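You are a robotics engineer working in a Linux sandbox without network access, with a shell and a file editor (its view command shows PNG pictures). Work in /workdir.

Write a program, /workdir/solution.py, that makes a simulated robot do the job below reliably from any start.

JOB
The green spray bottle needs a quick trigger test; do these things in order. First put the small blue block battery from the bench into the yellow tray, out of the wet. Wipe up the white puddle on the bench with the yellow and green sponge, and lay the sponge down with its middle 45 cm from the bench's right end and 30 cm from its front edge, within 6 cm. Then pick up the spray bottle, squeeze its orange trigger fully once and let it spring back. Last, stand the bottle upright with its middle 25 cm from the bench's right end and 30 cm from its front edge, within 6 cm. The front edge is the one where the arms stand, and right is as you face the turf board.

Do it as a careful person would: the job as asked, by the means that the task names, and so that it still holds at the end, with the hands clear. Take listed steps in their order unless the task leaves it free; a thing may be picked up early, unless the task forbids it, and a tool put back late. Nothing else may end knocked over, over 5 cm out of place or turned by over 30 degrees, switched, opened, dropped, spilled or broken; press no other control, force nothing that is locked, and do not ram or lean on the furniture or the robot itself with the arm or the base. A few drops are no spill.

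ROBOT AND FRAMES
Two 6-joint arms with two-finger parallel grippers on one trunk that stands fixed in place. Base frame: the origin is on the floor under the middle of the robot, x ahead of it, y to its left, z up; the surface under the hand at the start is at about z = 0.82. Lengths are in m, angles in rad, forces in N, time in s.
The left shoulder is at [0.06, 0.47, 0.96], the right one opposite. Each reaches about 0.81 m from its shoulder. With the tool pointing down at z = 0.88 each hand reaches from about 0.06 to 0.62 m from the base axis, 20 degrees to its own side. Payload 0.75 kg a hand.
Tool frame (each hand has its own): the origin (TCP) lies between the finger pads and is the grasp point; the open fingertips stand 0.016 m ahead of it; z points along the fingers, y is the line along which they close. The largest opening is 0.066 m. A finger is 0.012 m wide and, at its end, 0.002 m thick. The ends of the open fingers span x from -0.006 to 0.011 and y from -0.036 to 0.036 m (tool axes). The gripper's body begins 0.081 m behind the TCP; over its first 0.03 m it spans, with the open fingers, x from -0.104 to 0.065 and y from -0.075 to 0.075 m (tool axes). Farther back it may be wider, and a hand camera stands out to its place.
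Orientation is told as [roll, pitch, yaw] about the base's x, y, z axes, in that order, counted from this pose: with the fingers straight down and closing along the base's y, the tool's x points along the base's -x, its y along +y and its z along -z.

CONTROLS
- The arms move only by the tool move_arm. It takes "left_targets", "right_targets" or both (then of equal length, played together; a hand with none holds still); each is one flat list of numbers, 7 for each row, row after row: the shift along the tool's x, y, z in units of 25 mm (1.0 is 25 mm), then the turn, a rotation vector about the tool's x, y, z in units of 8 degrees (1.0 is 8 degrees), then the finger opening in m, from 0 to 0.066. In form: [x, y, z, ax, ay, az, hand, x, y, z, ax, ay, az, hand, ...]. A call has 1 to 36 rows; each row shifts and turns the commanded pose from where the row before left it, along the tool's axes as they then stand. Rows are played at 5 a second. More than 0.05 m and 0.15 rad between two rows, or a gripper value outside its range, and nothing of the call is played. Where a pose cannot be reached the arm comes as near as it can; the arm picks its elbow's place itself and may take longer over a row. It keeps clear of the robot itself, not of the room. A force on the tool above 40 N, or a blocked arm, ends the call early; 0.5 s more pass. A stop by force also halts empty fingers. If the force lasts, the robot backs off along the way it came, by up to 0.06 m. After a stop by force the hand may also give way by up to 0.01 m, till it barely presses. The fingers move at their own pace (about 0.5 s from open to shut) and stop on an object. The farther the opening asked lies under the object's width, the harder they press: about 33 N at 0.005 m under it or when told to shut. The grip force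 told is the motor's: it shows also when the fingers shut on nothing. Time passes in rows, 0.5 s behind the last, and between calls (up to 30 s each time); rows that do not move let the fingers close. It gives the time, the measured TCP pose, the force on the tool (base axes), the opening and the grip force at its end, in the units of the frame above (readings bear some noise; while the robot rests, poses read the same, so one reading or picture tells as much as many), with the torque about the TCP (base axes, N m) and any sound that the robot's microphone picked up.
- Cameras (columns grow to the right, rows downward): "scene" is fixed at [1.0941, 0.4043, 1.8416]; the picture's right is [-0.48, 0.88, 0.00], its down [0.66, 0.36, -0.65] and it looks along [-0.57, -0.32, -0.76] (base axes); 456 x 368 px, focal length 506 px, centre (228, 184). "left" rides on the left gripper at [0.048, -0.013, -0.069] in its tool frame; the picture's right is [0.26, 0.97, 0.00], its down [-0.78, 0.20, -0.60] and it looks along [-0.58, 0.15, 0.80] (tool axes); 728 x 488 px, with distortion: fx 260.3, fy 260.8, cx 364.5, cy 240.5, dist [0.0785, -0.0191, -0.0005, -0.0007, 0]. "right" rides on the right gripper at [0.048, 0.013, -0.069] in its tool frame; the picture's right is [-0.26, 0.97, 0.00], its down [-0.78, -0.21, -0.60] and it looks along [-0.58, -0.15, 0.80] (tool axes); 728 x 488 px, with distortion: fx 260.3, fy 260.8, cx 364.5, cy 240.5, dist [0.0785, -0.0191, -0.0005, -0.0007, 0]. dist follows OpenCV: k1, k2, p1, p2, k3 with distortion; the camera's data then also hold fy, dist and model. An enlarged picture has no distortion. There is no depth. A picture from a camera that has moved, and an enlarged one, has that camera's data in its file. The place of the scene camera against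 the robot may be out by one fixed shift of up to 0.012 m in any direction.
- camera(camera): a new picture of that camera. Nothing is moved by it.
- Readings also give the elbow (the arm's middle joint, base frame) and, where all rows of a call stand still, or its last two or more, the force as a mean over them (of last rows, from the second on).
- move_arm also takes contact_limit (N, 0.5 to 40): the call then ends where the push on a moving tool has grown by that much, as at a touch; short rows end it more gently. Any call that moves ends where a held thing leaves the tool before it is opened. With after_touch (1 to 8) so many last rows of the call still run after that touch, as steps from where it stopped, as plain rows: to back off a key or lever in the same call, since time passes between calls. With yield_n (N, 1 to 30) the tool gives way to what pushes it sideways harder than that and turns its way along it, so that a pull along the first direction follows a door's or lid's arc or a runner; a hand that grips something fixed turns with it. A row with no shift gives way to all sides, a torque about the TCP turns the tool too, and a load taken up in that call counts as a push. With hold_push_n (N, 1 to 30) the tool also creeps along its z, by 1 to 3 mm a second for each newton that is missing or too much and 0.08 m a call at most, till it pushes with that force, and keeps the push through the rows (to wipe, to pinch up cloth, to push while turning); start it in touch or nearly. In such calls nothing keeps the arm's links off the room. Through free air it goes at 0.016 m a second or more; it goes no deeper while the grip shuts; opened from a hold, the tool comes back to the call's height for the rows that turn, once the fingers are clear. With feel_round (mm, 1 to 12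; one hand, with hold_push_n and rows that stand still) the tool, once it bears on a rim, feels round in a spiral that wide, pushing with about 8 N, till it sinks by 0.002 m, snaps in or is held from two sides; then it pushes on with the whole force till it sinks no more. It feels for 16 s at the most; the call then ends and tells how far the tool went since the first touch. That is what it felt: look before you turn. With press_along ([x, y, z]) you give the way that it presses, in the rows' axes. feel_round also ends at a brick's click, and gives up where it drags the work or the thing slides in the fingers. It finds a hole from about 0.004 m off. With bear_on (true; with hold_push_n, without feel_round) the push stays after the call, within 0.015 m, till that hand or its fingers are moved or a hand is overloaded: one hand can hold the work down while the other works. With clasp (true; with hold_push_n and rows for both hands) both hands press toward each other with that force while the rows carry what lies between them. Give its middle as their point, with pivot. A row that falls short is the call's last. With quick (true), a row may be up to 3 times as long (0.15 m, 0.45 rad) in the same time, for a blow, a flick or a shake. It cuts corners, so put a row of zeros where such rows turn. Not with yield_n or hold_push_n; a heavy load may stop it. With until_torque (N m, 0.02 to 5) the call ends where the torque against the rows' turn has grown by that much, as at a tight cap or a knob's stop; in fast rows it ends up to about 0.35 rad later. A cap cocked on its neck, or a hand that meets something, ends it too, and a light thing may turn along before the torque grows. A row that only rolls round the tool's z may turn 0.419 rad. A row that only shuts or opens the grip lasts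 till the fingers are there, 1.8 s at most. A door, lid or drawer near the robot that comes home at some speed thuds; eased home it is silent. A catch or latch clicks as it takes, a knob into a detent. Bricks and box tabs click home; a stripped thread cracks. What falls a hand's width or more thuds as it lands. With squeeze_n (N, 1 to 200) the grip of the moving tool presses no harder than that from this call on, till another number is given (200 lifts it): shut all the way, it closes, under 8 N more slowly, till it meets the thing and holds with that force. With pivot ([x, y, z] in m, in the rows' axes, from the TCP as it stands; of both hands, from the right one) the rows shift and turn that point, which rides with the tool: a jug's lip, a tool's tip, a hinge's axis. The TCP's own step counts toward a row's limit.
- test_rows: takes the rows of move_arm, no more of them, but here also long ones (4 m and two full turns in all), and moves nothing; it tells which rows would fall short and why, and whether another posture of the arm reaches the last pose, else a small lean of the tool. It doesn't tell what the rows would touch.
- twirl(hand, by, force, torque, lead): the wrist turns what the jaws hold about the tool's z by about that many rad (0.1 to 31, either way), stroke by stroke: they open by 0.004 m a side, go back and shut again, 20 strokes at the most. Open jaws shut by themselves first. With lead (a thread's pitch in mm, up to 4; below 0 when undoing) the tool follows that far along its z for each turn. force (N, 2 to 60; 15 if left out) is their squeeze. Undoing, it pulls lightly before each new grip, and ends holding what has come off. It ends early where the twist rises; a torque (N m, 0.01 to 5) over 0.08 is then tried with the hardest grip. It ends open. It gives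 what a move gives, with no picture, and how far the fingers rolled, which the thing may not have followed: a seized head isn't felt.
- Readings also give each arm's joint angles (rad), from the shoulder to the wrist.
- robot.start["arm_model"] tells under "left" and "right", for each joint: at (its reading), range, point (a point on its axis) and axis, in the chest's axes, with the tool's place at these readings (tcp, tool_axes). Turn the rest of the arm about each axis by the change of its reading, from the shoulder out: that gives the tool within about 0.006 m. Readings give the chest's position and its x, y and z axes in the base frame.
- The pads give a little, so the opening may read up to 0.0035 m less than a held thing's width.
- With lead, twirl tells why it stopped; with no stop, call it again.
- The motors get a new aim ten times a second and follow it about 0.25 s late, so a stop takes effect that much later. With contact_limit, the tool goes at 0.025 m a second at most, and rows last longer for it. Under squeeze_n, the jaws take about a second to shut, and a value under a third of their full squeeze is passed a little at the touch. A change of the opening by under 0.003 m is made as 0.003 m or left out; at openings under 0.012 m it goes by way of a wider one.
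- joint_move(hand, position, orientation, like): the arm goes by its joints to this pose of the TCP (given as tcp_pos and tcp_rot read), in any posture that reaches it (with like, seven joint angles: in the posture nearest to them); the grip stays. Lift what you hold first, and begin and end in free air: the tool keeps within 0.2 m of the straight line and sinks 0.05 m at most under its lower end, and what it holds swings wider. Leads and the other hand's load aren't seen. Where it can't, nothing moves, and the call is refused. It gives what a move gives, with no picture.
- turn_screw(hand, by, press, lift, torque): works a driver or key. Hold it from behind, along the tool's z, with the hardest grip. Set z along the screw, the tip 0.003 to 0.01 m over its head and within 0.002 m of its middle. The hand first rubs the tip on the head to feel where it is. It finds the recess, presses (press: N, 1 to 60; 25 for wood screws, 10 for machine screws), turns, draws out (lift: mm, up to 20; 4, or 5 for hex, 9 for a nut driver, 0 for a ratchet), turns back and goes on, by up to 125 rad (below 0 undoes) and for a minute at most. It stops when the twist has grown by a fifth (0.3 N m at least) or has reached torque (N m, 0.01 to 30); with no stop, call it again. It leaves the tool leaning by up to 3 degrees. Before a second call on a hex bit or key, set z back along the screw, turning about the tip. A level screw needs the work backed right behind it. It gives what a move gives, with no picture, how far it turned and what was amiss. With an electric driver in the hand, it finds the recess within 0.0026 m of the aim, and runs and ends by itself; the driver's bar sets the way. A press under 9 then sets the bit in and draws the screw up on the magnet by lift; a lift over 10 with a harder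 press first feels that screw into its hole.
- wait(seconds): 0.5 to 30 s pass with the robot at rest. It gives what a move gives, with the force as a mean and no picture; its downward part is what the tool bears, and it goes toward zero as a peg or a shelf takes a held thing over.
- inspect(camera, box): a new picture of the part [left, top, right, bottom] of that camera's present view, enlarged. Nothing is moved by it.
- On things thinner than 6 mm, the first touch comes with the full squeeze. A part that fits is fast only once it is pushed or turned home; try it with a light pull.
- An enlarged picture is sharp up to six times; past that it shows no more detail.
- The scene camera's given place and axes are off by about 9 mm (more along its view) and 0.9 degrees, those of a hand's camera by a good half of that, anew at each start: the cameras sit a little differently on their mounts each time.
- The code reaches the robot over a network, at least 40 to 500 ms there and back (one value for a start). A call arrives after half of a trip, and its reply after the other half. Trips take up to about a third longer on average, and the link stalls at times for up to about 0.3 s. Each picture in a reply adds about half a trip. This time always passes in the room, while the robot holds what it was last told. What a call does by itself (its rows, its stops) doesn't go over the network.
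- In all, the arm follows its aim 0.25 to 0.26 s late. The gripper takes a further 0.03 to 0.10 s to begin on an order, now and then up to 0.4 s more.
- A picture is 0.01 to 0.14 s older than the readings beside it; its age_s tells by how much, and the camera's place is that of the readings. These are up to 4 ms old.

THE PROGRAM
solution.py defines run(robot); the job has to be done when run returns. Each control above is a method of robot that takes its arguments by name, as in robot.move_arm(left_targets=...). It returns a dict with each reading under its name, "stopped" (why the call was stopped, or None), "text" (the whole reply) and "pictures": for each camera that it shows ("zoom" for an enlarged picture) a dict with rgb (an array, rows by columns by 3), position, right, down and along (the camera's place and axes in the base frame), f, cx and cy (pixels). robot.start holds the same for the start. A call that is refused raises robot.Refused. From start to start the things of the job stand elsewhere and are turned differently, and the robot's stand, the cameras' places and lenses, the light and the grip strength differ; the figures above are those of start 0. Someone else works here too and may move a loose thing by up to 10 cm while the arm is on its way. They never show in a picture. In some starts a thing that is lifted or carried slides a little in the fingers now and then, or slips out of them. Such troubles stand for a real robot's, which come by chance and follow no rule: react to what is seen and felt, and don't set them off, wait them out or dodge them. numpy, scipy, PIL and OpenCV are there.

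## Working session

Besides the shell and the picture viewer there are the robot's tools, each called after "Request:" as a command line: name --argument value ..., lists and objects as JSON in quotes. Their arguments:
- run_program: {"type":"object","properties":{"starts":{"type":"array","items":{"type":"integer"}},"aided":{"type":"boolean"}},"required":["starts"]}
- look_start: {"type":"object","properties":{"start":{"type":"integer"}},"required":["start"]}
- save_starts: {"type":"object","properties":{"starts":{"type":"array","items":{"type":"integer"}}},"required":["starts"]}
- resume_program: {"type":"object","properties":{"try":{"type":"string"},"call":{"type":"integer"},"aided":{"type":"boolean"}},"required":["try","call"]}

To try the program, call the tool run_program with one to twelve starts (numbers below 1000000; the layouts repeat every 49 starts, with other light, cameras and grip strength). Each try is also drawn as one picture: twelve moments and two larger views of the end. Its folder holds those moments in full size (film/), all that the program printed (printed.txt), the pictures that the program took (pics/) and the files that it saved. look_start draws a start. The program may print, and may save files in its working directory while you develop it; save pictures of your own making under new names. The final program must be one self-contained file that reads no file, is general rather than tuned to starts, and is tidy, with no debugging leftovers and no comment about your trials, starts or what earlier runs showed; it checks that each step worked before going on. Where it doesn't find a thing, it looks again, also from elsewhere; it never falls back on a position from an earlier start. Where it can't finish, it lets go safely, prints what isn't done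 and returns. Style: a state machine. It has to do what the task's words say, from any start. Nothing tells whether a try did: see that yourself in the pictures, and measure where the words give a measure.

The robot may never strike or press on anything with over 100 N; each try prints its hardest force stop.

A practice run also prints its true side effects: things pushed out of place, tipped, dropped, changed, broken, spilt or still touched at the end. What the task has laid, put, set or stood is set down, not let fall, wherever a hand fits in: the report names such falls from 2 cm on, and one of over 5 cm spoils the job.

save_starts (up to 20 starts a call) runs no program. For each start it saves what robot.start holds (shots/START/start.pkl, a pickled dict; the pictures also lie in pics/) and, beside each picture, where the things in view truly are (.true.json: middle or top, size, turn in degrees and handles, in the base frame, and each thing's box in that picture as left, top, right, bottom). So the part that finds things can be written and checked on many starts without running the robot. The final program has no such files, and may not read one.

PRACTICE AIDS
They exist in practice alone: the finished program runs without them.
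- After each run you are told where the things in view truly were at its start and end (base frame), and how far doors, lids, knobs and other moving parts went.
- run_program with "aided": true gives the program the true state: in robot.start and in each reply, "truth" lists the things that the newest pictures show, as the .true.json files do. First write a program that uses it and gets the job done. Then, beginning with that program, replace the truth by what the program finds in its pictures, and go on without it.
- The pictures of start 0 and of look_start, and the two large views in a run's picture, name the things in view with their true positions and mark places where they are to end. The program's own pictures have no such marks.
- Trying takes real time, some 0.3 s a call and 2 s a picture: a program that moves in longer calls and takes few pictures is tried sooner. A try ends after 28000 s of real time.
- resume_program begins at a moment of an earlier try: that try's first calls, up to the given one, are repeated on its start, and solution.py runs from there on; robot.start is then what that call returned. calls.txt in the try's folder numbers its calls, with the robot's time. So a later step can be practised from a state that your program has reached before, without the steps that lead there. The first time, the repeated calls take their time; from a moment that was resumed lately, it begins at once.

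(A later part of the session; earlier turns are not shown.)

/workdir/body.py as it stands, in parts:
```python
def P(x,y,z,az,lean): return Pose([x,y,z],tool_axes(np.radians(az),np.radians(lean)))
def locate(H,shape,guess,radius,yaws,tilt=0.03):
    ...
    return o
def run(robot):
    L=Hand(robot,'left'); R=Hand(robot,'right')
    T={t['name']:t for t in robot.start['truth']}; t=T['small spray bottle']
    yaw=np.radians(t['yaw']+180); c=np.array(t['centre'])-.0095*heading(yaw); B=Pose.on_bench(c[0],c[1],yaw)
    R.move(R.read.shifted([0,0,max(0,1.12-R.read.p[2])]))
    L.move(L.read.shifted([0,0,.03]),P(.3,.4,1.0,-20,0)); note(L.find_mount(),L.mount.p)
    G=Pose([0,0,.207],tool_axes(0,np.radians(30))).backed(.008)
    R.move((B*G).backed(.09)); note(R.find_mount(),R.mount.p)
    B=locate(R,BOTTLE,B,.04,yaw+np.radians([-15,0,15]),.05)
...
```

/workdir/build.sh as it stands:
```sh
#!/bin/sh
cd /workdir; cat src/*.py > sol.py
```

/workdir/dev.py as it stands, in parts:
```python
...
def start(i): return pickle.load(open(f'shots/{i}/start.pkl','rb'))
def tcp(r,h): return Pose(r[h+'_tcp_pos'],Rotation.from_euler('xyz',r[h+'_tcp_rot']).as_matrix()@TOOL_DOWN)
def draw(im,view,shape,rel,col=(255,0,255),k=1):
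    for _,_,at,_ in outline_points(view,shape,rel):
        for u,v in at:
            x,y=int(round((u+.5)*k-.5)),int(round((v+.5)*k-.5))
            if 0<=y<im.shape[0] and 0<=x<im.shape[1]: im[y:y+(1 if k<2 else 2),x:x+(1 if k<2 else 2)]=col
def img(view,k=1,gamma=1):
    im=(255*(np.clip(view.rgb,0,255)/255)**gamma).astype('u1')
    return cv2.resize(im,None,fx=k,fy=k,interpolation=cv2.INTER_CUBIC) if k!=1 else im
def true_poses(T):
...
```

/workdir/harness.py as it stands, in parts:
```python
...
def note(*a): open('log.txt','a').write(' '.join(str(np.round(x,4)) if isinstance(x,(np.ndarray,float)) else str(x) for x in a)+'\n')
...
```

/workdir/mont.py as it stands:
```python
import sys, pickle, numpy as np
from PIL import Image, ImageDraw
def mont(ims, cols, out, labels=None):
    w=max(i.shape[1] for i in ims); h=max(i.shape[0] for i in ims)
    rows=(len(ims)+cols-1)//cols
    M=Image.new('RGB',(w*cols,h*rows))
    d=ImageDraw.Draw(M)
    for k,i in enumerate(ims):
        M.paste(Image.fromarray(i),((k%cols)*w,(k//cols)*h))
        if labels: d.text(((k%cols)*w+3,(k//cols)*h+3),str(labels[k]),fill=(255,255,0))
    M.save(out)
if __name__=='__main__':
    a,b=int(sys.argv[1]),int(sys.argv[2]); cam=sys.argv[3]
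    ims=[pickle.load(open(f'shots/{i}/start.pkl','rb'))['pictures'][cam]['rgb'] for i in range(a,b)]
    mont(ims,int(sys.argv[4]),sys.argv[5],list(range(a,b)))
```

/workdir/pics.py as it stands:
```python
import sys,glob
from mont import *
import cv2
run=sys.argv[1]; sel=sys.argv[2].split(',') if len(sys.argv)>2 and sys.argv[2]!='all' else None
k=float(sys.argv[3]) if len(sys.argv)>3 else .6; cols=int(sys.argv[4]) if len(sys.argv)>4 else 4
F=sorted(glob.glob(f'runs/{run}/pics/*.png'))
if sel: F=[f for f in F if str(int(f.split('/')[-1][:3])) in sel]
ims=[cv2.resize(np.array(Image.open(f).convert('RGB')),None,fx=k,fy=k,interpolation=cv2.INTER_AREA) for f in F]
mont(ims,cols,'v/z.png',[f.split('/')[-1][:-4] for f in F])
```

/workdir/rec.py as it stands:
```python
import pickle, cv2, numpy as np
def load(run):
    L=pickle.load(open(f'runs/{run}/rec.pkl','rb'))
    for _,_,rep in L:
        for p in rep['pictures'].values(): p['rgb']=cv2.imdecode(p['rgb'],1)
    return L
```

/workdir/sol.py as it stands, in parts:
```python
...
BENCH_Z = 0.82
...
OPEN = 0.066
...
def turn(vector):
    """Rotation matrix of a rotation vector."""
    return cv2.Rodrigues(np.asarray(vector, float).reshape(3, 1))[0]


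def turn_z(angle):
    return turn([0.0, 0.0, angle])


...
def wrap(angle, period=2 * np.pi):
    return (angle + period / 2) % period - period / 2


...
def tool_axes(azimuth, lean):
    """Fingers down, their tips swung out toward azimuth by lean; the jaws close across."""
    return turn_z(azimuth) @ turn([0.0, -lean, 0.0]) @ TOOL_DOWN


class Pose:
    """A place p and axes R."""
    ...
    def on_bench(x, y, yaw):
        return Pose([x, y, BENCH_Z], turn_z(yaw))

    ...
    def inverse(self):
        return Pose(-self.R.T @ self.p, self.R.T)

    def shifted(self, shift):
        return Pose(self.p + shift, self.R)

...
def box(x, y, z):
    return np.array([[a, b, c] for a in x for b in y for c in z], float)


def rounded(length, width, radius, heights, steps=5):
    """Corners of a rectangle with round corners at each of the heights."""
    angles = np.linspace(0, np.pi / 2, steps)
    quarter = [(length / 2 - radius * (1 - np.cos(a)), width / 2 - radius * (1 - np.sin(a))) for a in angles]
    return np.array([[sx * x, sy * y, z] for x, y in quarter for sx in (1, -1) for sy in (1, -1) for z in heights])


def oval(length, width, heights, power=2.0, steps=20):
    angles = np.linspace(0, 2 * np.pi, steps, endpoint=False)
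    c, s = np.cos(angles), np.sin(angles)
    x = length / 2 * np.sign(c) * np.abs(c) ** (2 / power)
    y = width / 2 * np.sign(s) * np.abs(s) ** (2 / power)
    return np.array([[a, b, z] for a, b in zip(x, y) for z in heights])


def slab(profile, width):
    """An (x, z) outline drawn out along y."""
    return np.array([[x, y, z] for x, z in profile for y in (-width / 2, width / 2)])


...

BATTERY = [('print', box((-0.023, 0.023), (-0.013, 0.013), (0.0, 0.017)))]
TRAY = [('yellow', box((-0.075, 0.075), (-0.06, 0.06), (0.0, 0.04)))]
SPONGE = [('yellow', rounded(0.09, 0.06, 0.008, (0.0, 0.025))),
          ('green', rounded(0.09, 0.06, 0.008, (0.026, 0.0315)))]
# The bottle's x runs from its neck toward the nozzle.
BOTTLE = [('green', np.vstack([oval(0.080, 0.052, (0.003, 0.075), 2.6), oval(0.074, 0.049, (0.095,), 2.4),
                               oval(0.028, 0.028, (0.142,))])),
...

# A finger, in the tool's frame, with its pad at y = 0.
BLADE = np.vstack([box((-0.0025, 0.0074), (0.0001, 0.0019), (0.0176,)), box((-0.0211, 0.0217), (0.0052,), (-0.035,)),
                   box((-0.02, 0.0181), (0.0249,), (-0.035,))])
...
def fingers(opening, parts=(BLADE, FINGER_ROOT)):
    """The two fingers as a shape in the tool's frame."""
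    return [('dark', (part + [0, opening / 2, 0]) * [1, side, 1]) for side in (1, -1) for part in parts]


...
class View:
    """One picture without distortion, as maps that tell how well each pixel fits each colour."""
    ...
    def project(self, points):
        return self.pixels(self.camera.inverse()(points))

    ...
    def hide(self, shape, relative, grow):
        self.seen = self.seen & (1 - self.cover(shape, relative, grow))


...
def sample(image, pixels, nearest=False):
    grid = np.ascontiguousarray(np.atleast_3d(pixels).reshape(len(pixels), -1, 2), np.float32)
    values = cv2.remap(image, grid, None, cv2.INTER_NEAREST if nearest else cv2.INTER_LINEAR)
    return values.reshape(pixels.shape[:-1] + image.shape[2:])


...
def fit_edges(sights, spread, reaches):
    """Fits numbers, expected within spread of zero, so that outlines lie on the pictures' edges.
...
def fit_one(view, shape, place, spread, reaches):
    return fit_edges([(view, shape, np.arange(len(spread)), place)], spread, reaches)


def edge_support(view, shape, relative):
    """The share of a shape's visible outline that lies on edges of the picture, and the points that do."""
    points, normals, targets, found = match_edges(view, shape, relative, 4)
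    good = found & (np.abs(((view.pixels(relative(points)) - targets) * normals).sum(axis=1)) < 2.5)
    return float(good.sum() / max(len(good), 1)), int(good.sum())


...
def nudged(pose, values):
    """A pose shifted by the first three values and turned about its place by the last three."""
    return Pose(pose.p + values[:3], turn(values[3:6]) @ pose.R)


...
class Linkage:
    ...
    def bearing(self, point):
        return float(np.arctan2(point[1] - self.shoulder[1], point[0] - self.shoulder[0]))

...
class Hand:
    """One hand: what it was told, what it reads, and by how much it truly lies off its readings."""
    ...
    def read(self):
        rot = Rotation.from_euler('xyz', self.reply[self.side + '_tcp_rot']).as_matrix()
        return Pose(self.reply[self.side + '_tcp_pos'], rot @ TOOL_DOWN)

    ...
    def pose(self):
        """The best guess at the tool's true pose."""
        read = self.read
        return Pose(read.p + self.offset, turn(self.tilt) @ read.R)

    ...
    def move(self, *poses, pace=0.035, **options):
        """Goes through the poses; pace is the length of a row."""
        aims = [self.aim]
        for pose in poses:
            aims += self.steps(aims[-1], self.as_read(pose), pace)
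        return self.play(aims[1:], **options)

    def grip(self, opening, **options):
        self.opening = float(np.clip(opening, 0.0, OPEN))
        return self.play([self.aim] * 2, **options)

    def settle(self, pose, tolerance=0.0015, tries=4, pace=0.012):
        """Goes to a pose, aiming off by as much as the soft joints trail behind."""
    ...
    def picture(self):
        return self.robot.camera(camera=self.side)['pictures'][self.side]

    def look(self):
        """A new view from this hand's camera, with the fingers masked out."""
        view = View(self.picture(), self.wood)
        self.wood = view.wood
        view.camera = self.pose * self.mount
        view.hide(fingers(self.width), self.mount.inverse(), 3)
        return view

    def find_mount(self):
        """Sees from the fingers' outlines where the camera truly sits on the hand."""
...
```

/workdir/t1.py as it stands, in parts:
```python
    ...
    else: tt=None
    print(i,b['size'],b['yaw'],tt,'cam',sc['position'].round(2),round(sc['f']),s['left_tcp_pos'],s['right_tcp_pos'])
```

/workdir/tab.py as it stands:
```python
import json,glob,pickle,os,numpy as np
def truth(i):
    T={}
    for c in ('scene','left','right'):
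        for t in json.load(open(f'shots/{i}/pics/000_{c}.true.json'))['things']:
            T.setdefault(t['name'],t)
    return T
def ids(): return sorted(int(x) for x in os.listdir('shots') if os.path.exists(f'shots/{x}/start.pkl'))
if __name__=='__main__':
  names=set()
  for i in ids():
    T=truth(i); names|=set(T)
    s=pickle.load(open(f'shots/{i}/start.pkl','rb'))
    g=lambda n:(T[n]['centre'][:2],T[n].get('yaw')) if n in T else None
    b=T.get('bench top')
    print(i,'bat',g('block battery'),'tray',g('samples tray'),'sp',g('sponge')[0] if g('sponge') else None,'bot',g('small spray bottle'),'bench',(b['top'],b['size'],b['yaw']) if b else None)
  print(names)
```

```bash
cd /workdir; python3 - <<'E'
s=open('src/20_shapes.py').read()
a=s.index("BOTTLE = ["); b=s.index("# A finger")
s=s[:a]+"""BOTTLE = [('green', np.vstack([oval(0.0816, 0.051, (0.003, 0.079), 2.6), oval(0.072, 0.0475, (0.091,), 2.4),
                               oval(0.0256, 0.0256, (0.138,))])),
          ('green', oval(0.027, 0.027, (0.135, 0.162))),
          ('orange', oval(0.033, 0.033, (0.162, 0.181))),
          ('orange', oval(0.0217, 0.0217, (0.181, 0.1945))),
          ('orange', slab([(0.0395, 0.202), (0.0317, 0.200), (0.0424, 0.1735), (0.0472, 0.1735)], 0.0128)),
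          ('orange', slab([(0.0472, 0.1735), (0.0424, 0.1735), (0.0396, 0.1555), (0.0438, 0.1555)], 0.0128)),
          ('white', slab([(0.044, 0.225), (-0.0233, 0.2215), (-0.030, 0.217), (-0.035, 0.205), (-0.018, 0.192),
                          (0.012, 0.1945), (0.044, 0.204)], 0.023)),
          ('white', slab([(-0.035, 0.205), (-0.040, 0.186), (-0.034, 0.1805), (-0.018, 0.192)], 0.023)),
          ('orange', box((0.045, 0.058), (-0.0075, 0.0075), (0.207, 0.222)))]

"""+s[b:]
open('src/20_shapes.py','w').write(s)
b=open('body.py').read()
open('body_bottle.py','w').write(b)
b=b[:b.index('def run(robot):')]+'''
def wet(H):
    v=H.look(); xs,ys=np.meshgrid(np.arange(.25,.6,.004),np.arange(-.2,.12,.004),indexing='ij')
    px=v.project(np.dstack([xs,ys,0*xs+BENCH_Z])); w=(sample(v.colour['white'],px)*sample(v.seen,px,True)>.5).astype('u1')
    n,lab,st,_=cv2.connectedComponentsWithStats(w); k=1+np.argmax(st[1:,4])
    pts=np.c_[xs[lab==k],ys[lab==k]]; note('wet',len(pts),pts.mean(0),pts.min(0),pts.max(0)); return pts
def run(robot):
    L=Hand(robot,'left'); R=Hand(robot,'right')
    T={t['name']:t for t in robot.start['truth']}
    R.move(R.read.shifted([0,0,max(0,1.12-R.read.p[2])]),P(.22,-.42,1.12,20,0))
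    L.move(L.read.shifted([0,0,.03]),P(.3,.25,1.0,-20,0)); note(L.find_mount(),L.mount.p)
    t=T['samples tray']; TR=Pose.on_bench(*t['centre'][:2],np.radians(t['yaw']))
    t=T['block battery']; BA=Pose.on_bench(*t['centre'][:2],np.radians(t['yaw']+90))
    t=T['sponge']; c=np.array(t['corners'])[:,:2]; e=max([c[1]-c[0]+c[2]-c[3],c[2]-c[1]+c[3]-c[0]],key=np.linalg.norm)
    SP=Pose.on_bench(*t['centre'][:2],np.arctan2(e[1],e[0]))
    SP=locate(L,SPONGE,SP,.04,[SP.yaw],.05)
    az=L.linkage.bearing(BA.p); G=Pose([0,0,0],tool_axes(wrap(az-BA.yaw)-wrap(az-BA.yaw,np.pi),np.radians(20))); G=Pose([0,0,.004]-.0176*G.R[:,2],G.R)
    L.opening=.05
    L.move((BA*G).shifted([0,0,.08])); BA=locate(L,BATTERY,BA,.04,[BA.yaw],.01)
    L.settle((BA*G).shifted([0,0,.03]),tries=1); BA=locate(L,BATTERY,BA,.02,[BA.yaw],.01)
    L.settle(BA*G,tries=2); note('err',(L.pose.p-(BA*G).p)*1000); BA=locate(L,BATTERY,BA,.02,[BA.yaw],.01)
    L.grip(0); L.picture(); G=BA.inverse()*L.pose
    L.move(L.pose.shifted([0,0,.09])); L.picture()
    az=L.linkage.bearing(TR.p); y=TR.yaw+np.pi*np.round((BA.yaw-TR.yaw)/np.pi); 
    put=lambda z:Pose(TR.p+[0,0,z],turn_z(y))*G
    L.move(put(.09)); TR=locate(L,TRAY,TR,.04,[TR.yaw],.02); robot.inspect(camera='left',box=[150,30,578,320])
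    L.settle(put(.045),tries=1); TR=locate(L,TRAY,TR,.02,[TR.yaw],.02)
    L.settle(put(.005),tries=2,pace=.008); note('err',(L.pose.p-put(.005).p)*1000); L.picture()
    L.grip(L.width+.01); L.picture(); L.move(L.pose.shifted([0,0,.09])); L.opening=OPEN; L.picture()
    az=np.radians(-60); G=Pose([0,0,0],tool_axes(wrap(az-SP.yaw)-wrap(az-SP.yaw,np.pi),np.radians(30))); G=Pose([0.005,0,.009]-.0176*G.R[:,2],G.R)
    L.move((SP*G).shifted([0,0,.10])); SP=locate(L,SPONGE,SP,.04,[SP.yaw],.02)
    L.settle((SP*G).shifted([0,0,.05]),tries=1); SP=locate(L,SPONGE,SP,.02,[SP.yaw],.02)
    L.settle((SP*G).shifted([0,0,.03]),tries=2); SP=locate(L,SPONGE,SP,.02,[SP.yaw],.02)
    L.settle((SP*G),tries=2); note('err',L.pose.R.T@(L.pose.p-(SP*G).p)*1000); SP=locate(L,SPONGE,SP,.02,[SP.yaw],.02)
    L.grip(0,squeeze_n=12); L.grip(0); L.picture(); G=SP.inverse()*L.pose
    L.move(L.pose.shifted([0,0,.06])); L.picture()
    R.move(P(.33,-.12,1.12,20,0)); R.find_mount(); W=wet(R); c=W.mean(0)
    y=np.radians(-100)-(np.arctan2(-G.R[0,1],G.R[1,1]))
    at=lambda a,b,z:Pose([c[0]+a,c[1]+b,BENCH_Z+z],turn_z(y))*G
    R.move(P(.22,-.42,1.12,20,0))
    L.move(at(-.07,0,.04)); L.picture(); L.settle(at(-.07,0,-.004),tries=2,pace=.008); L.picture()
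    z=L.aim.p-L.read.p; note('trail',z)
    for a in (0,.07):
        L.move(at(a,0,-.004+z[2]),pace=.012); note('z',L.pose.p[2]-at(0,0,0).p[2]); robot.inspect(camera='scene',box=[150,150,300,270])
    L.move(at(.07,.1,.08)); L.picture(); robot.inspect(camera='scene',box=[150,150,300,270])
    L.move(at(-.07,.1,.08)); L.picture()
    L.move(at(.12,.1,.03)); L.settle(at(.12,.1,0),tries=2); L.grip(OPEN); L.move(L.pose.shifted([0,0,.08])); L.picture()
'''
open('body.py','w').write(b)
E
./build.sh; cat sol.py body.py harness.py > solution.py
```

```text
(no output)
```

Request:
run_program --starts '[4]' --aided true

```text
start 4: the program ran to its end; ended at 78 s after 65 calls; force stops 0; side effects: none; picture: runs/010_start4/film.png
truly, at the start (base frame, m): block battery middle [0.509, 0.033, 0.828], turned 29.0 degrees; samples tray middle [0.566, 0.203, 0.84], turned -117.0 degrees; sponge middle [0.325, 0.137, 0.836]; bench top top [0.615, 0.32, 0.82], turned -90.0 degrees; small spray bottle trigger middle [0.322, -0.219, 1.0], turned to -0.0 degrees (shut 0.0, open 20.0); small spray bottle middle [0.291, -0.223, 0.932], turned -173.0 degrees; barbed tee middle [0.533, 0.189, 0.831], turned -117.0 degrees; barbed end stop middle [0.574, 0.155, 0.831], turned -127.0 degrees; barbed elbow middle [0.563, 0.247, 0.831], turned -117.0 degrees; pipe offcut middle [0.406, 0.4, 0.828], turned -90.0 degrees; barbed joiner middle [0.608, 0.215, 0.831], turned -109.0 degrees; catch cup middle [0.721, 0.09, 0.868], turned -90.0 degrees
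truly, at the end (base frame, m): block battery middle [0.57, 0.206, 0.831], turned -21.0 degrees; samples tray middle [0.566, 0.203, 0.84], turned -117.0 degrees; sponge middle [0.514, 0.01, 0.852]; bench top top [0.615, 0.32, 0.82], turned -90.0 degrees; small spray bottle trigger middle [0.322, -0.219, 1.0], turned to -0.0 degrees (shut 0.0, open 20.0); small spray bottle middle [0.291, -0.223, 0.932], turned -173.0 degrees; barbed end stop middle [0.574, 0.155, 0.831], turned -127.0 degrees; barbed tee middle [0.533, 0.188, 0.831], turned -118.0 degrees; barbed joiner middle [0.609, 0.215, 0.831], turned -107.0 degrees; barbed elbow middle [0.563, 0.247, 0.831], turned -117.0 degrees; catch cup middle [0.721, 0.09, 0.868], turned -90.0 degrees; sprinkler cap with the green nozzle middle [0.736, -0.015, 0.911], turned -90.0 degrees; sprinkler riser with the green nozzle middle [0.736, -0.015, 0.882], slid to -0.0 (shut 0.0, open 0.045); short pop-up sprinkler middle [0.736, -0.015, 0.862], turned -90.0 degrees; sprinkler riser with the brown nozzle middle [0.731, -0.085, 0.9], slid to -0.0 (shut 0.0, open 0.08); tall pop-up sprinkler middle [0.731, -0.085, 0.88], turned -90.0 degrees
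truly, parts that move: small spray bottle trigger turns from 0 (shut) to 20 (open) degrees: -0 at the start, -0 to -0 on the way, -0 at the end; sprinkler riser with the green nozzle slides from 0 (shut) to 45 (open) mm: -0 at the start, -0 to -0 on the way, -0 at the end; sprinkler riser with the brown nozzle slides from 0 (shut) to 80 (open) mm: -0 at the start, -0 to -0 on the way, -0 at the end
```

```bash
cd /workdir; grep -v "camera {" runs/010_start4/log.txt | cut -c1-150; python3 pics.py 010_start4 all .42 6
```

```text
  #1 2.8 r 10  [0.2204, -0.4176, 1.1165] F [9.0, 3.4, 7.8] w 0.066 0.0 
  #2 4.7 l 6  [0.3013, 0.2482, 0.9981] F [9.4, -11.2, 3.0] w 0.066 0.1 
True [ 0.0458 -0.0136 -0.0683]
locate (0.9788732394366197, 139) [0.3245 0.1506 0.82  ] 172.7684 dz 0.0003 tilt [-2.1915  1.0262  0.    ]
  #5 8.1 l 9  [0.5057, 0.0401, 0.924] F [-19.3, 17.9, -4.4] w 0.0499 0.1 
locate (0.9680851063829787, 91) [0.5176 0.0336 0.82  ] 115.3812 dz 0.0139 tilt [-2.2762e+00  9.7370e-01 -1.8000e-03]
  #7 10.4 l 6  [0.5149, 0.0364, 0.8569] F [-12.7, 11.6, 1.9] w 0.0499 0.1 
locate (0.7622950819672131, 93) [0.5132 0.0296 0.82  ] 114.4069 dz 0.0106 tilt [-2.4383e+00  1.0363e+00 -1.9000e-03]
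  #9 12.2 l 3  [0.5142, 0.0353, 0.8333] F [3.8, -2.7, 4.7] w 0.0499 0.0 
  #10 13.1 l 1  [0.5141, 0.0353, 0.8324] F [-2.9, 4.9, 6.7] w 0.0499 0.1 
err [3.3426 0.2342 2.4294]
locate (0.8473282442748091, 111) [0.5126 0.0281 0.82  ] 113.9806 dz 0.0104 tilt [-2.8595  1.0716 -0.005 ]
  #12 14.9 l 2  [0.5141, 0.0354, 0.8322] F [-5.1, 5.8, 4.6] w 0.0252 33.3 
  #14 16.7 l 3  [0.5127, 0.0383, 0.8933] F [7.1, -7.3, -6.6] w 0.0252 33.0 
  #16 19.4 l 8  [0.5734, 0.2037, 0.9269] F [-25.3, 8.6, -4.3] w 0.0252 32.6 
locate (0.8647058823529412, 147) [0.5622 0.1999 0.82  ] -119.9897 dz 0.0119 tilt [-5.0661e+00  2.2078e+00  2.8000e-03]
  #18 inspect {'camera': 'left', 'box': [150, 30, 578, 320]}
  #19 21.9 l 5  [0.5688, 0.2044, 0.8711] F [11.8, -4.7, 4.0] w 0.0252 33.5 
locate (1.0, 106) [0.5659 0.2031 0.82  ] -121.0757 dz 0.008 tilt [-4.8048  1.5873 -0.0196]
  #21 23.8 l 4  [0.5707, 0.205, 0.8443] F [-4.8, 1.5, 3.0] w 0.0252 32.4 
  #22 24.8 l 1  [0.5719, 0.2066, 0.8365] F [-27.0, 9.8, 0.5] w 0.0252 33.1 
err [-0.5619  0.0573 -3.0927]
  #24 26.5 l 2  [0.5734, 0.2058, 0.8366] F [2.4, -2.2, 3.1] w 0.0351 0.0 
  #26 28.2 l 3  [0.5709, 0.2049, 0.9115] F [-6.9, 2.8, -5.6] w 0.0351 0.1 
  #28 32.8 l 17  [0.3105, 0.1533, 0.9352] F [-1.9, 9.2, -4.0] w 0.066 0.1 
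locate (1.0, 142) [0.3294 0.1329 0.82  ] 172.607 dz -0.0091 tilt [-4.6756  2.3212  0.0129]
  #30 34.8 l 4  [0.3164, 0.1367, 0.9081] F [-4.9, 10.9, 1.3] w 0.066 0.0 
locate (0.9901477832512315, 201) [0.3299 0.1321 0.82  ] 172.7448 dz -0.0076 tilt [-4.6329  2.524   0.0221]
  #32 36.5 l 3  [0.3192, 0.1304, 0.886] F [0.3, -1.0, 6.4] w 0.066 0.2 
  #33 37.4 l 1  [0.3159, 0.1317, 0.8821] F [1.2, -0.7, 4.4] w 0.066 0.1 
locate (0.8625429553264605, 251) [0.3292 0.1307 0.82  ] 172.4885 dz -0.006 tilt [-4.4197  2.7592  0.0363]
  #35 39.2 l 3  [0.3159, 0.1326, 0.8515] F [1.6, -1.5, 9.1] w 0.066 0.1 
err [-0.9279  0.1018 -0.9354]
locate (0.4684385382059801, 141) [0.3287 0.1382 0.82  ] -172.6227 dz -0.009 tilt [-2.9726  4.4004  0.1345]
  #37 43.8 l 2 {'squeeze_n': 12} [0.3156, 0.134, 0.8489] F [0.4, 1.2, 6.8] w 0.0377 8.0 
  #38 45.0 l 2  [0.3155, 0.1343, 0.8487] F [0.2, 1.2, 7.8] w 0.0348 9.1 
  #40 46.5 l 2  [0.3143, 0.1362, 0.8965] F [-0.4, -0.5, -8.4] w 0.0309 6.5 
  #42 49.6 r 10  [0.3292, -0.1243, 1.1204] F [-13.8, -17.7, -14.7] w 0.066 0.0 
wet 408 [ 0.3758 -0.0665] [ 0.33  -0.116] [ 0.418 -0.02 ]
  #45 53.2 r 10  [0.2233, -0.421, 1.12] F [8.4, 4.4, 7.5] w 0.066 0.1 
  #46 56.8 l 14  [0.302, -0.0531, 0.8927] F [-10.2, 16.8, -1.5] w 0.0179 9.8 
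  #48 59.3 l 7  [0.303, -0.0577, 0.8545] F [1.3, -2.7, 8.3] w 0.0179 9.6 
  #49 60.4 l 2  [0.3029, -0.0555, 0.8486] F [0.8, -2.9, 11.0] w 0.0182 10.1 
trail [-0.0007  0.0068 -0.0177]
  #51 63.4 l 6  [0.3688, -0.0602, 0.843] F [-9.4, 7.7, 10.5] w 0.014 9.2 
z -0.0057
  #52 inspect {'camera': 'scene', 'box': [150, 150, 300, 270]}
  #53 66.3 l 6  [0.4331, -0.0637, 0.8404] F [-17.4, 12.3, 7.5] w 0.0138 9.5 
z -0.0083
  #54 inspect {'camera': 'scene', 'box': [150, 150, 300, 270]}
  #55 68.4 l 5  [0.4424, 0.0451, 0.9112] F [16.0, -15.1, -2.1] w 0.0143 11.2 
  #57 inspect {'camera': 'scene', 'box': [150, 150, 300, 270]}
  #58 70.6 l 4  [0.3034, 0.0471, 0.9169] F [10.3, -14.2, -1.9] w 0.0143 11.3 
  #60 72.9 l 6  [0.4903, 0.0475, 0.8802] F [-18.7, 14.1, -0.5] w 0.0143 11.7 
  #61 74.2 l 3  [0.4954, 0.0429, 0.8576] F [-13.4, 10.7, 6.9] w 0.0143 11.1 
  #62 75.1 l 1  [0.4949, 0.0445, 0.8499] F [7.5, -5.8, 9.2] w 0.0143 10.9 
  #63 76.5 l 2  [0.4938, 0.048, 0.8436] F [-1.9, 3.1, 3.6] w 0.066 0.0 
  #64 77.8 l 3  [0.49, 0.049, 0.8987] F [0.0, -0.5, -7.4] w 0.066 0.0 
cpu 1.9131
```

View /workdir/v/z.png

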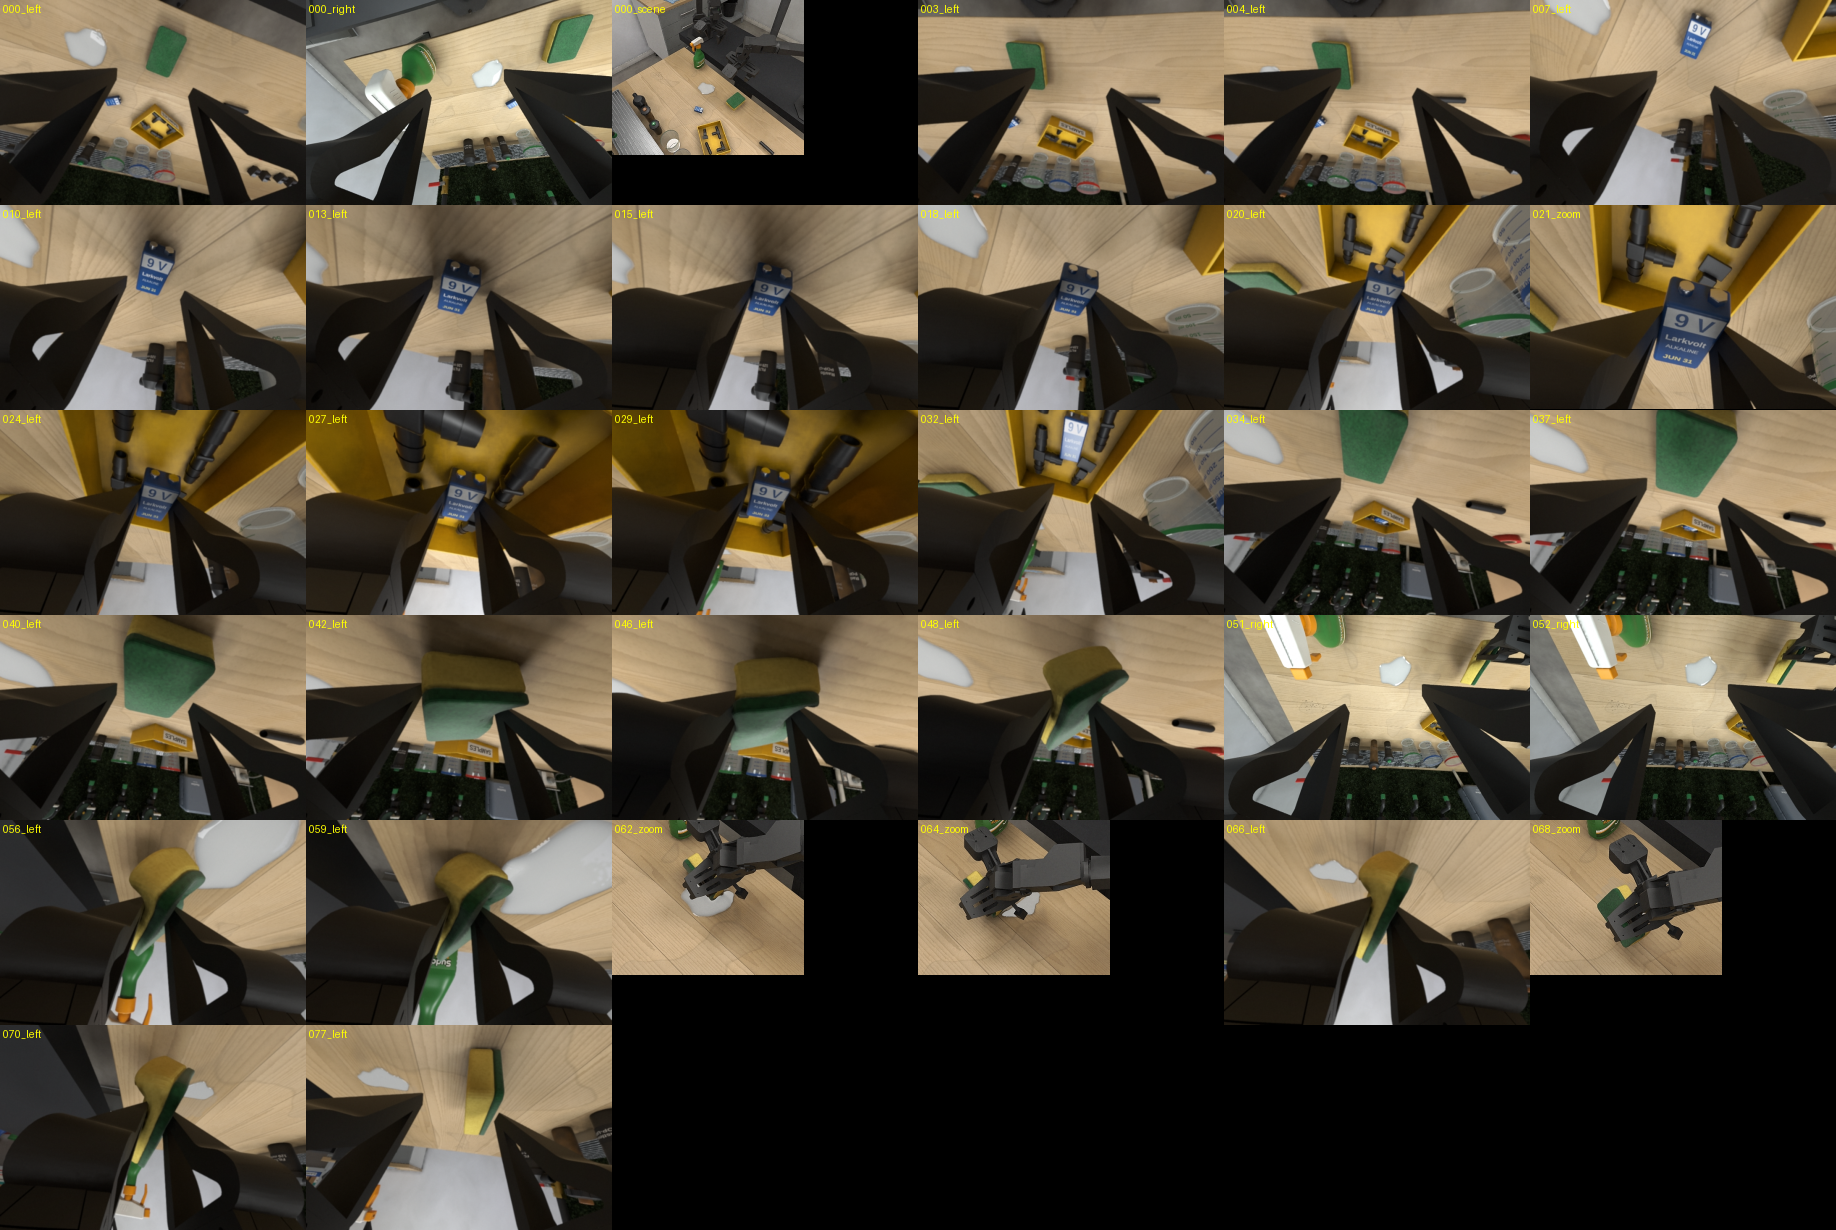

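```bash
cd /workdir; cat > t11.py <<'E'
from dev import *
from rec import load
for i in (0,4,5,6,7,8): 
    t=truth(i)['sponge']; c=np.array(t['corners']); print(i,[round(np.linalg.norm(c[k]-c[k-1]),4) for k in range(4)],t.get('size'),c[:,2],truth(i)['block battery']['size'],truth(i)['samples tray']['size'])
print(truth(4)['sponge'])
L=load('010_start4'); ims=[]
m=Pose([0.0458,-0.0136,-0.0683],(tcp(L[0][2],'left').inverse()*View(L[0][2]['pictures']['left']).camera).R)
SP=true_poses(truth(4))['sponge']; print(SP.p,np.degrees(SP.yaw))
for n in (29,31,34,36):
    v=View(L[n][2]['pictures']['left']); tool=tcp(L[n-1][2],'left'); tool=Pose(tool.p,turn(np.radians([-4.5,2.5,0]))@tool.R); v.camera=tool*m
    v.hide(fingers(OPEN),m.inverse(),3)
    o=Pose.on_bench(.3295,.132,np.radians(172.6)); pl=lambda x:v.camera.inverse()*nudged(o,x)
    x=fit_one(v,SPONGE,pl,[.01]*3+[.06]*3,(20,14,10,6,4,4)); print(x[:3]*1000,np.degrees(x[3:]),edge_support(v,SPONGE,pl(x)),'in tool',tool.inverse()(nudged(o,x)([0,0,.03]))*1000)
    v.seen[:]=1
    im=img(v,2,.7); draw(im,v,SPONGE,pl(x),k=2); draw(im,v,fingers(OPEN,[BLADE]),m.inverse(),(0,255,255),k=2); ims.append(im[:640,400:1150])
mont(ims,2,'v/z.png')
E
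python3 t11.py
```

```text
0 [np.float64(0.0656), np.float64(0.0896), np.float64(0.0618), np.float64(0.0904)] None [0.823 0.823 0.837 0.849] [0.026, 0.048, 0.017] [0.15, 0.12, 0.04]
4 [np.float64(0.0617), np.float64(0.0891), np.float64(0.0601), np.float64(0.0902)] None [0.823 0.823 0.823 0.837] [0.026, 0.048, 0.017] [0.15, 0.12, 0.04]
5 [np.float64(0.091), np.float64(0.061), np.float64(0.0899), np.float64(0.0594)] None [0.837 0.823 0.823 0.823] [0.026, 0.048, 0.017] [0.15, 0.12, 0.04]
6 [np.float64(0.0908), np.float64(0.0621), np.float64(0.0897), np.float64(0.0605)] None [0.837 0.823 0.823 0.823] [0.026, 0.048, 0.017] [0.15, 0.12, 0.04]
7 [np.float64(0.0614), np.float64(0.0899), np.float64(0.0595), np.float64(0.09)] None [0.823 0.823 0.823 0.837] [0.026, 0.048, 0.017] [0.15, 0.12, 0.04]
8 [np.float64(0.0598), np.float64(0.0904), np.float64(0.0615), np.float64(0.0893)] None [0.823 0.837 0.823 0.823] [0.026, 0.048, 0.017] [0.15, 0.12, 0.04]
{'name': 'sponge', 'centre': [0.325, 0.137, 0.836], 'corners': [[0.371, 0.165, 0.823], [0.282, 0.169, 0.823], [0.279, 0.109, 0.823], [0.368, 0.105, 0.837]], 'top_z': 0.852, 'box': [271, 219, 318, 264]}
[0.325 0.137 0.82 ] 177.4266405368232
[-0.8928  2.188   8.7567] [ 0.7841  0.1479 -0.1271] (1.0, 143) in tool [ 19.3371 -17.1776  76.7256]
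[0.1864 0.9701 7.463 ] [ 0.5416  0.0661 -0.0027] (0.9901477832512315, 201) in tool [13.1708 -2.573  50.7711]
[-0.205  -0.8402  5.9262] [ 0.3081 -0.1578 -0.2645] (0.8625429553264605, 251) in tool [ 1.7261  1.1217 29.3012]
[-1.1503 -1.6846  7.7082] [-10.8783   0.8838   0.8084] (0.5273311897106109, 164) in tool [-13.4631   5.1063   1.3486]
```

View /workdir/v/z.png

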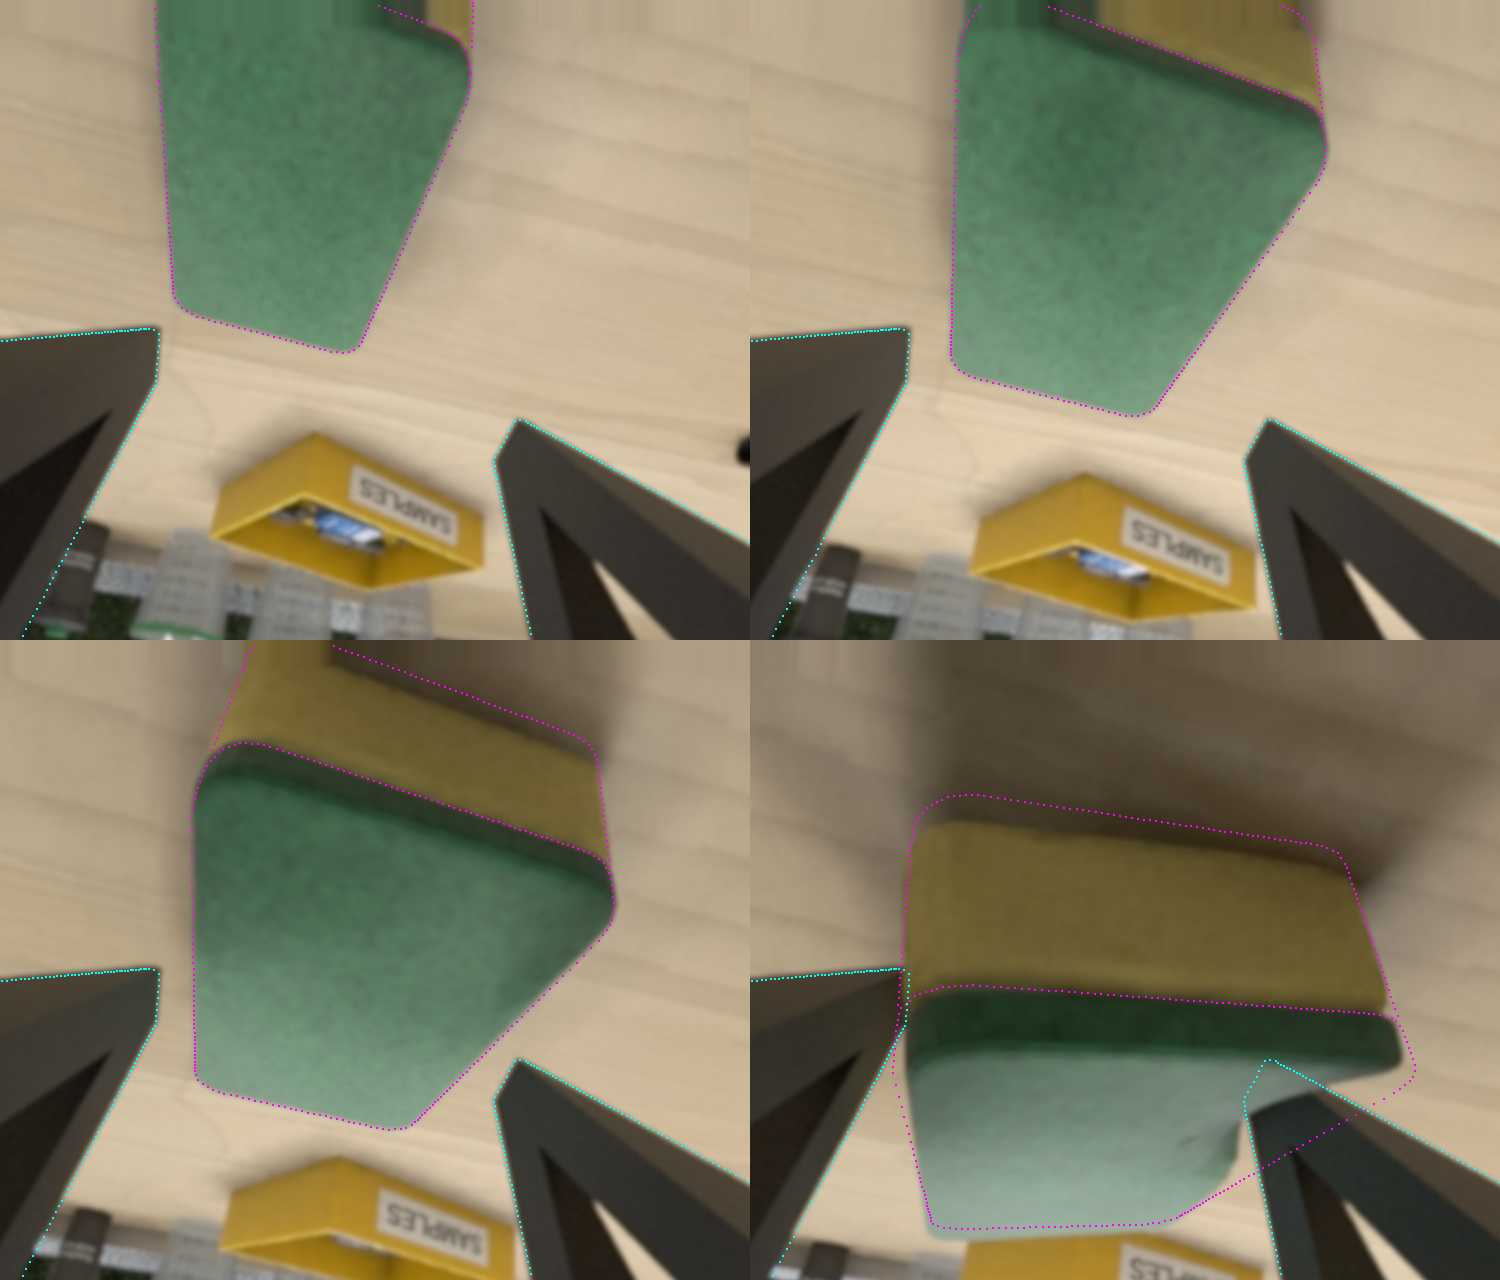

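```bash
cd /workdir; cat > t12.py <<'E'
from dev import *
from rec import load
L=load('010_start4')
m=Pose([0.0458,-0.0136,-0.0683],(tcp(L[0][2],'left').inverse()*View(L[0][2]['pictures']['left']).camera).R)
def joint(ns,mk,o,x0=(0,0)):
    V=[]
    for n in ns:
        v=View(L[n][2]['pictures']['left']); k=n
        while 'left_tcp_pos' not in L[k][2]: k-=1
        v.hide(fingers(L[k][2]['left_grip_width']),m.inverse(),3); V.append((v,tcp(L[k][2],'left')))
    class Scaled:
        def __init__(s,p,k): s.p,s.k=p,k
        def __call__(s,pts): return s.p(pts*s.k)
    S=[]
    for v,tool in V:
        pl=lambda x,tool=tool: Scaled((Pose(tool.p+[0,0,x[3]],turn(x[4:7]+np.radians([-4.5,2,0]))@tool.R)*m).inverse()*Pose.on_bench(o[0]+x[0],o[1]+x[1],o[2]+x[2]),1+x[7:10])
        S.append((v,mk,np.arange(10),pl))
    x=fit_edges(S,[.01,.01,.1,.01,.03,.03,.03,.1,.1,.1],(20,14,10,6,4,4,3,3))
    print(x[:2]+o[:2],np.degrees(x[2]+o[2]),'dz',x[3],'tilt',np.degrees(x[4:7])+[-4.5,2,0],'scale',1+x[7:],[edge_support(v,s,pl(x))[0] for v,s,_,pl in S])
joint((29,31,34),SPONGE,(.3295,.132,np.radians(172.6)))
joint((0,3,29,31,34),SPONGE,(.3295,.132,np.radians(172.6)))
joint((6,8,11),BATTERY,(.513,.029,np.radians(114)))
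E
python3 t12.py
```

```text
[0.3347 0.1317] 175.76719868199189 dz -0.004024501608966251 tilt [-6.0985  3.3804  3.0048] scale [1.0622 1.0778 0.8937] [1.0, 0.9900990099009901, 1.0]
[0.3371 0.1331] 180.00532602556373 dz -0.0027722955395894614 tilt [-6.4101  2.7759  7.1875] scale [1.0954 1.0894 0.895 ] [0.5132743362831859, 0.296551724137931, 0.9647887323943662, 1.0, 0.9831649831649831]
[0.511 0.03 ] 113.56845288306964 dz 0.008386697474144934 tilt [-5.5284  3.6735 -0.9011] scale [0.9399 0.9805 0.983 ] [1.0, 0.8991596638655462, 0.9224806201550387]
```

```bash
cd /workdir; python3 - <<'E'
s=open('src/20_shapes.py').read()
s=s.replace("rounded(0.09, 0.06, 0.008, (0.0, 0.025))","rounded(0.096, 0.0655, 0.0085, (0.001, 0.025))").replace("rounded(0.09, 0.06, 0.008, (0.026, 0.0315))","rounded(0.096, 0.0655, 0.0085, (0.026, 0.0315))")
s=s.replace("box((-0.023, 0.023), (-0.013, 0.013), (0.0, 0.017))","box((-0.0223, 0.0223), (-0.013, 0.013), (0.0, 0.017))")
open('src/20_shapes.py','w').write(s)
b=open('body.py').read()
b=b[:b.index('def run(robot):')]+'''
def zoom(robot,p,r=30):
    u,v=View(robot.start['pictures']['scene']).project(p); robot.inspect(camera='scene',box=[int(u-r*1.24),int(v-r),int(u+r*1.24),int(v+r)])
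def run(robot):
    L=Hand(robot,'left'); R=Hand(robot,'right')
    T={t['name']:t for t in robot.start['truth']}
    R.move(R.read.shifted([0,0,max(0,1.12-R.read.p[2])]),P(.22,-.42,1.12,20,0))
    L.move(L.read.shifted([0,0,.03]),P(.3,.25,1.0,-20,0)); note(L.find_mount(),L.mount.p)
    t=T['sponge']; c=np.array(t['corners'])[:,:2]; e=max([c[1]-c[0]+c[2]-c[3],c[2]-c[1]+c[3]-c[0]],key=np.linalg.norm)
    SP=Pose.on_bench(*t['centre'][:2],np.arctan2(e[1],e[0]))
    SP=locate(L,SPONGE,SP,.04,[SP.yaw],.05)
    for op,depth,shut,az,lean in ((.05,.014,.02,0,25),(.05,.021,.025,0,25),(.066,.018,.03,-90,25),(.04,.018,.012,0,25)):
        note('=====',op,depth,shut,az,lean)
        az=np.radians(az); L.opening=op
        G=Pose([0,0,0],tool_axes(wrap(az-SP.yaw)-wrap(az-SP.yaw,np.pi/2),np.radians(lean))); G=Pose([0,0,.032-depth]-.0176*G.R[:,2],G.R)
        L.move((SP*G).shifted([0,0,.09])); SP=locate(L,SPONGE,SP,.05,SP.yaw+np.radians([-20,0,20]),.02)
        L.settle((SP*G).shifted([0,0,.035]),tries=1); SP=locate(L,SPONGE,SP,.02,[SP.yaw],.02)
        L.settle((SP*G),tries=2); note('err',(L.pose.p-(SP*G).p)*1000)
        L.grip(shut); L.picture(); G=SP.inverse()*L.pose
        L.move(L.pose.shifted([0,0,.07])); L.move(L.pose.shifted([0.05,0,0]),L.pose); L.picture(); zoom(robot,L.pose.p)
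        L.settle(SP*G,tries=1); L.grip(OPEN); L.move(L.pose.shifted([0,0,.08]))
'''
open('body.py','w').write(b)
E
./build.sh; cat sol.py body.py harness.py > solution.py
```

```text
(no output)
```

Request:
run_program --starts '[4]' --aided true

```text
start 4: the program ran to its end; ended at 80 s after 64 calls; force stops 0; side effects: sponge was laid on the spill, not wiped over it; picture: runs/011_start4/film.png
truly, at the start (base frame, m): block battery middle [0.509, 0.033, 0.828], turned 29.0 degrees; samples tray middle [0.566, 0.203, 0.84], turned -117.0 degrees; sponge middle [0.325, 0.137, 0.836]; bench top top [0.615, 0.32, 0.82], turned -90.0 degrees; small spray bottle trigger middle [0.322, -0.219, 1.0], turned to -0.0 degrees (shut 0.0, open 20.0); small spray bottle middle [0.291, -0.223, 0.932], turned -173.0 degrees; barbed tee middle [0.533, 0.189, 0.831], turned -117.0 degrees; barbed end stop middle [0.574, 0.155, 0.831], turned -127.0 degrees; barbed elbow middle [0.563, 0.247, 0.831], turned -117.0 degrees; pipe offcut middle [0.406, 0.4, 0.828], turned -90.0 degrees; barbed joiner middle [0.608, 0.215, 0.831], turned -109.0 degrees; catch cup middle [0.721, 0.09, 0.868], turned -90.0 degrees
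truly, at the end (base frame, m): block battery middle [0.509, 0.033, 0.828], turned 29.0 degrees; samples tray middle [0.566, 0.203, 0.84], turned -117.0 degrees; sponge middle [0.298, 0.181, 0.836]; bench top top [0.615, 0.32, 0.82], turned -90.0 degrees; small spray bottle trigger middle [0.322, -0.219, 1.0], turned to -0.0 degrees (shut 0.0, open 20.0); small spray bottle middle [0.291, -0.223, 0.932], turned -173.0 degrees; barbed tee middle [0.533, 0.189, 0.831], turned -117.0 degrees; pipe offcut middle [0.406, 0.4, 0.828], turned -90.0 degrees; barbed end stop middle [0.574, 0.155, 0.831], turned -127.0 degrees; barbed elbow middle [0.563, 0.247, 0.831], turned -117.0 degrees; barbed joiner middle [0.608, 0.215, 0.831], turned -109.0 degrees; catch cup middle [0.721, 0.09, 0.868], turned -90.0 degrees; catch cup middle [0.731, 0.19, 0.868], turned -90.0 degrees
truly, parts that move: small spray bottle trigger turns from 0 (shut) to 20 (open) degrees: -0 at the start, -0 to -0 on the way, -0 at the end; sprinkler riser with the green nozzle slides from 0 (shut) to 45 (open) mm: -0 at the start, -0 to -0 on the way, -0 at the end
```

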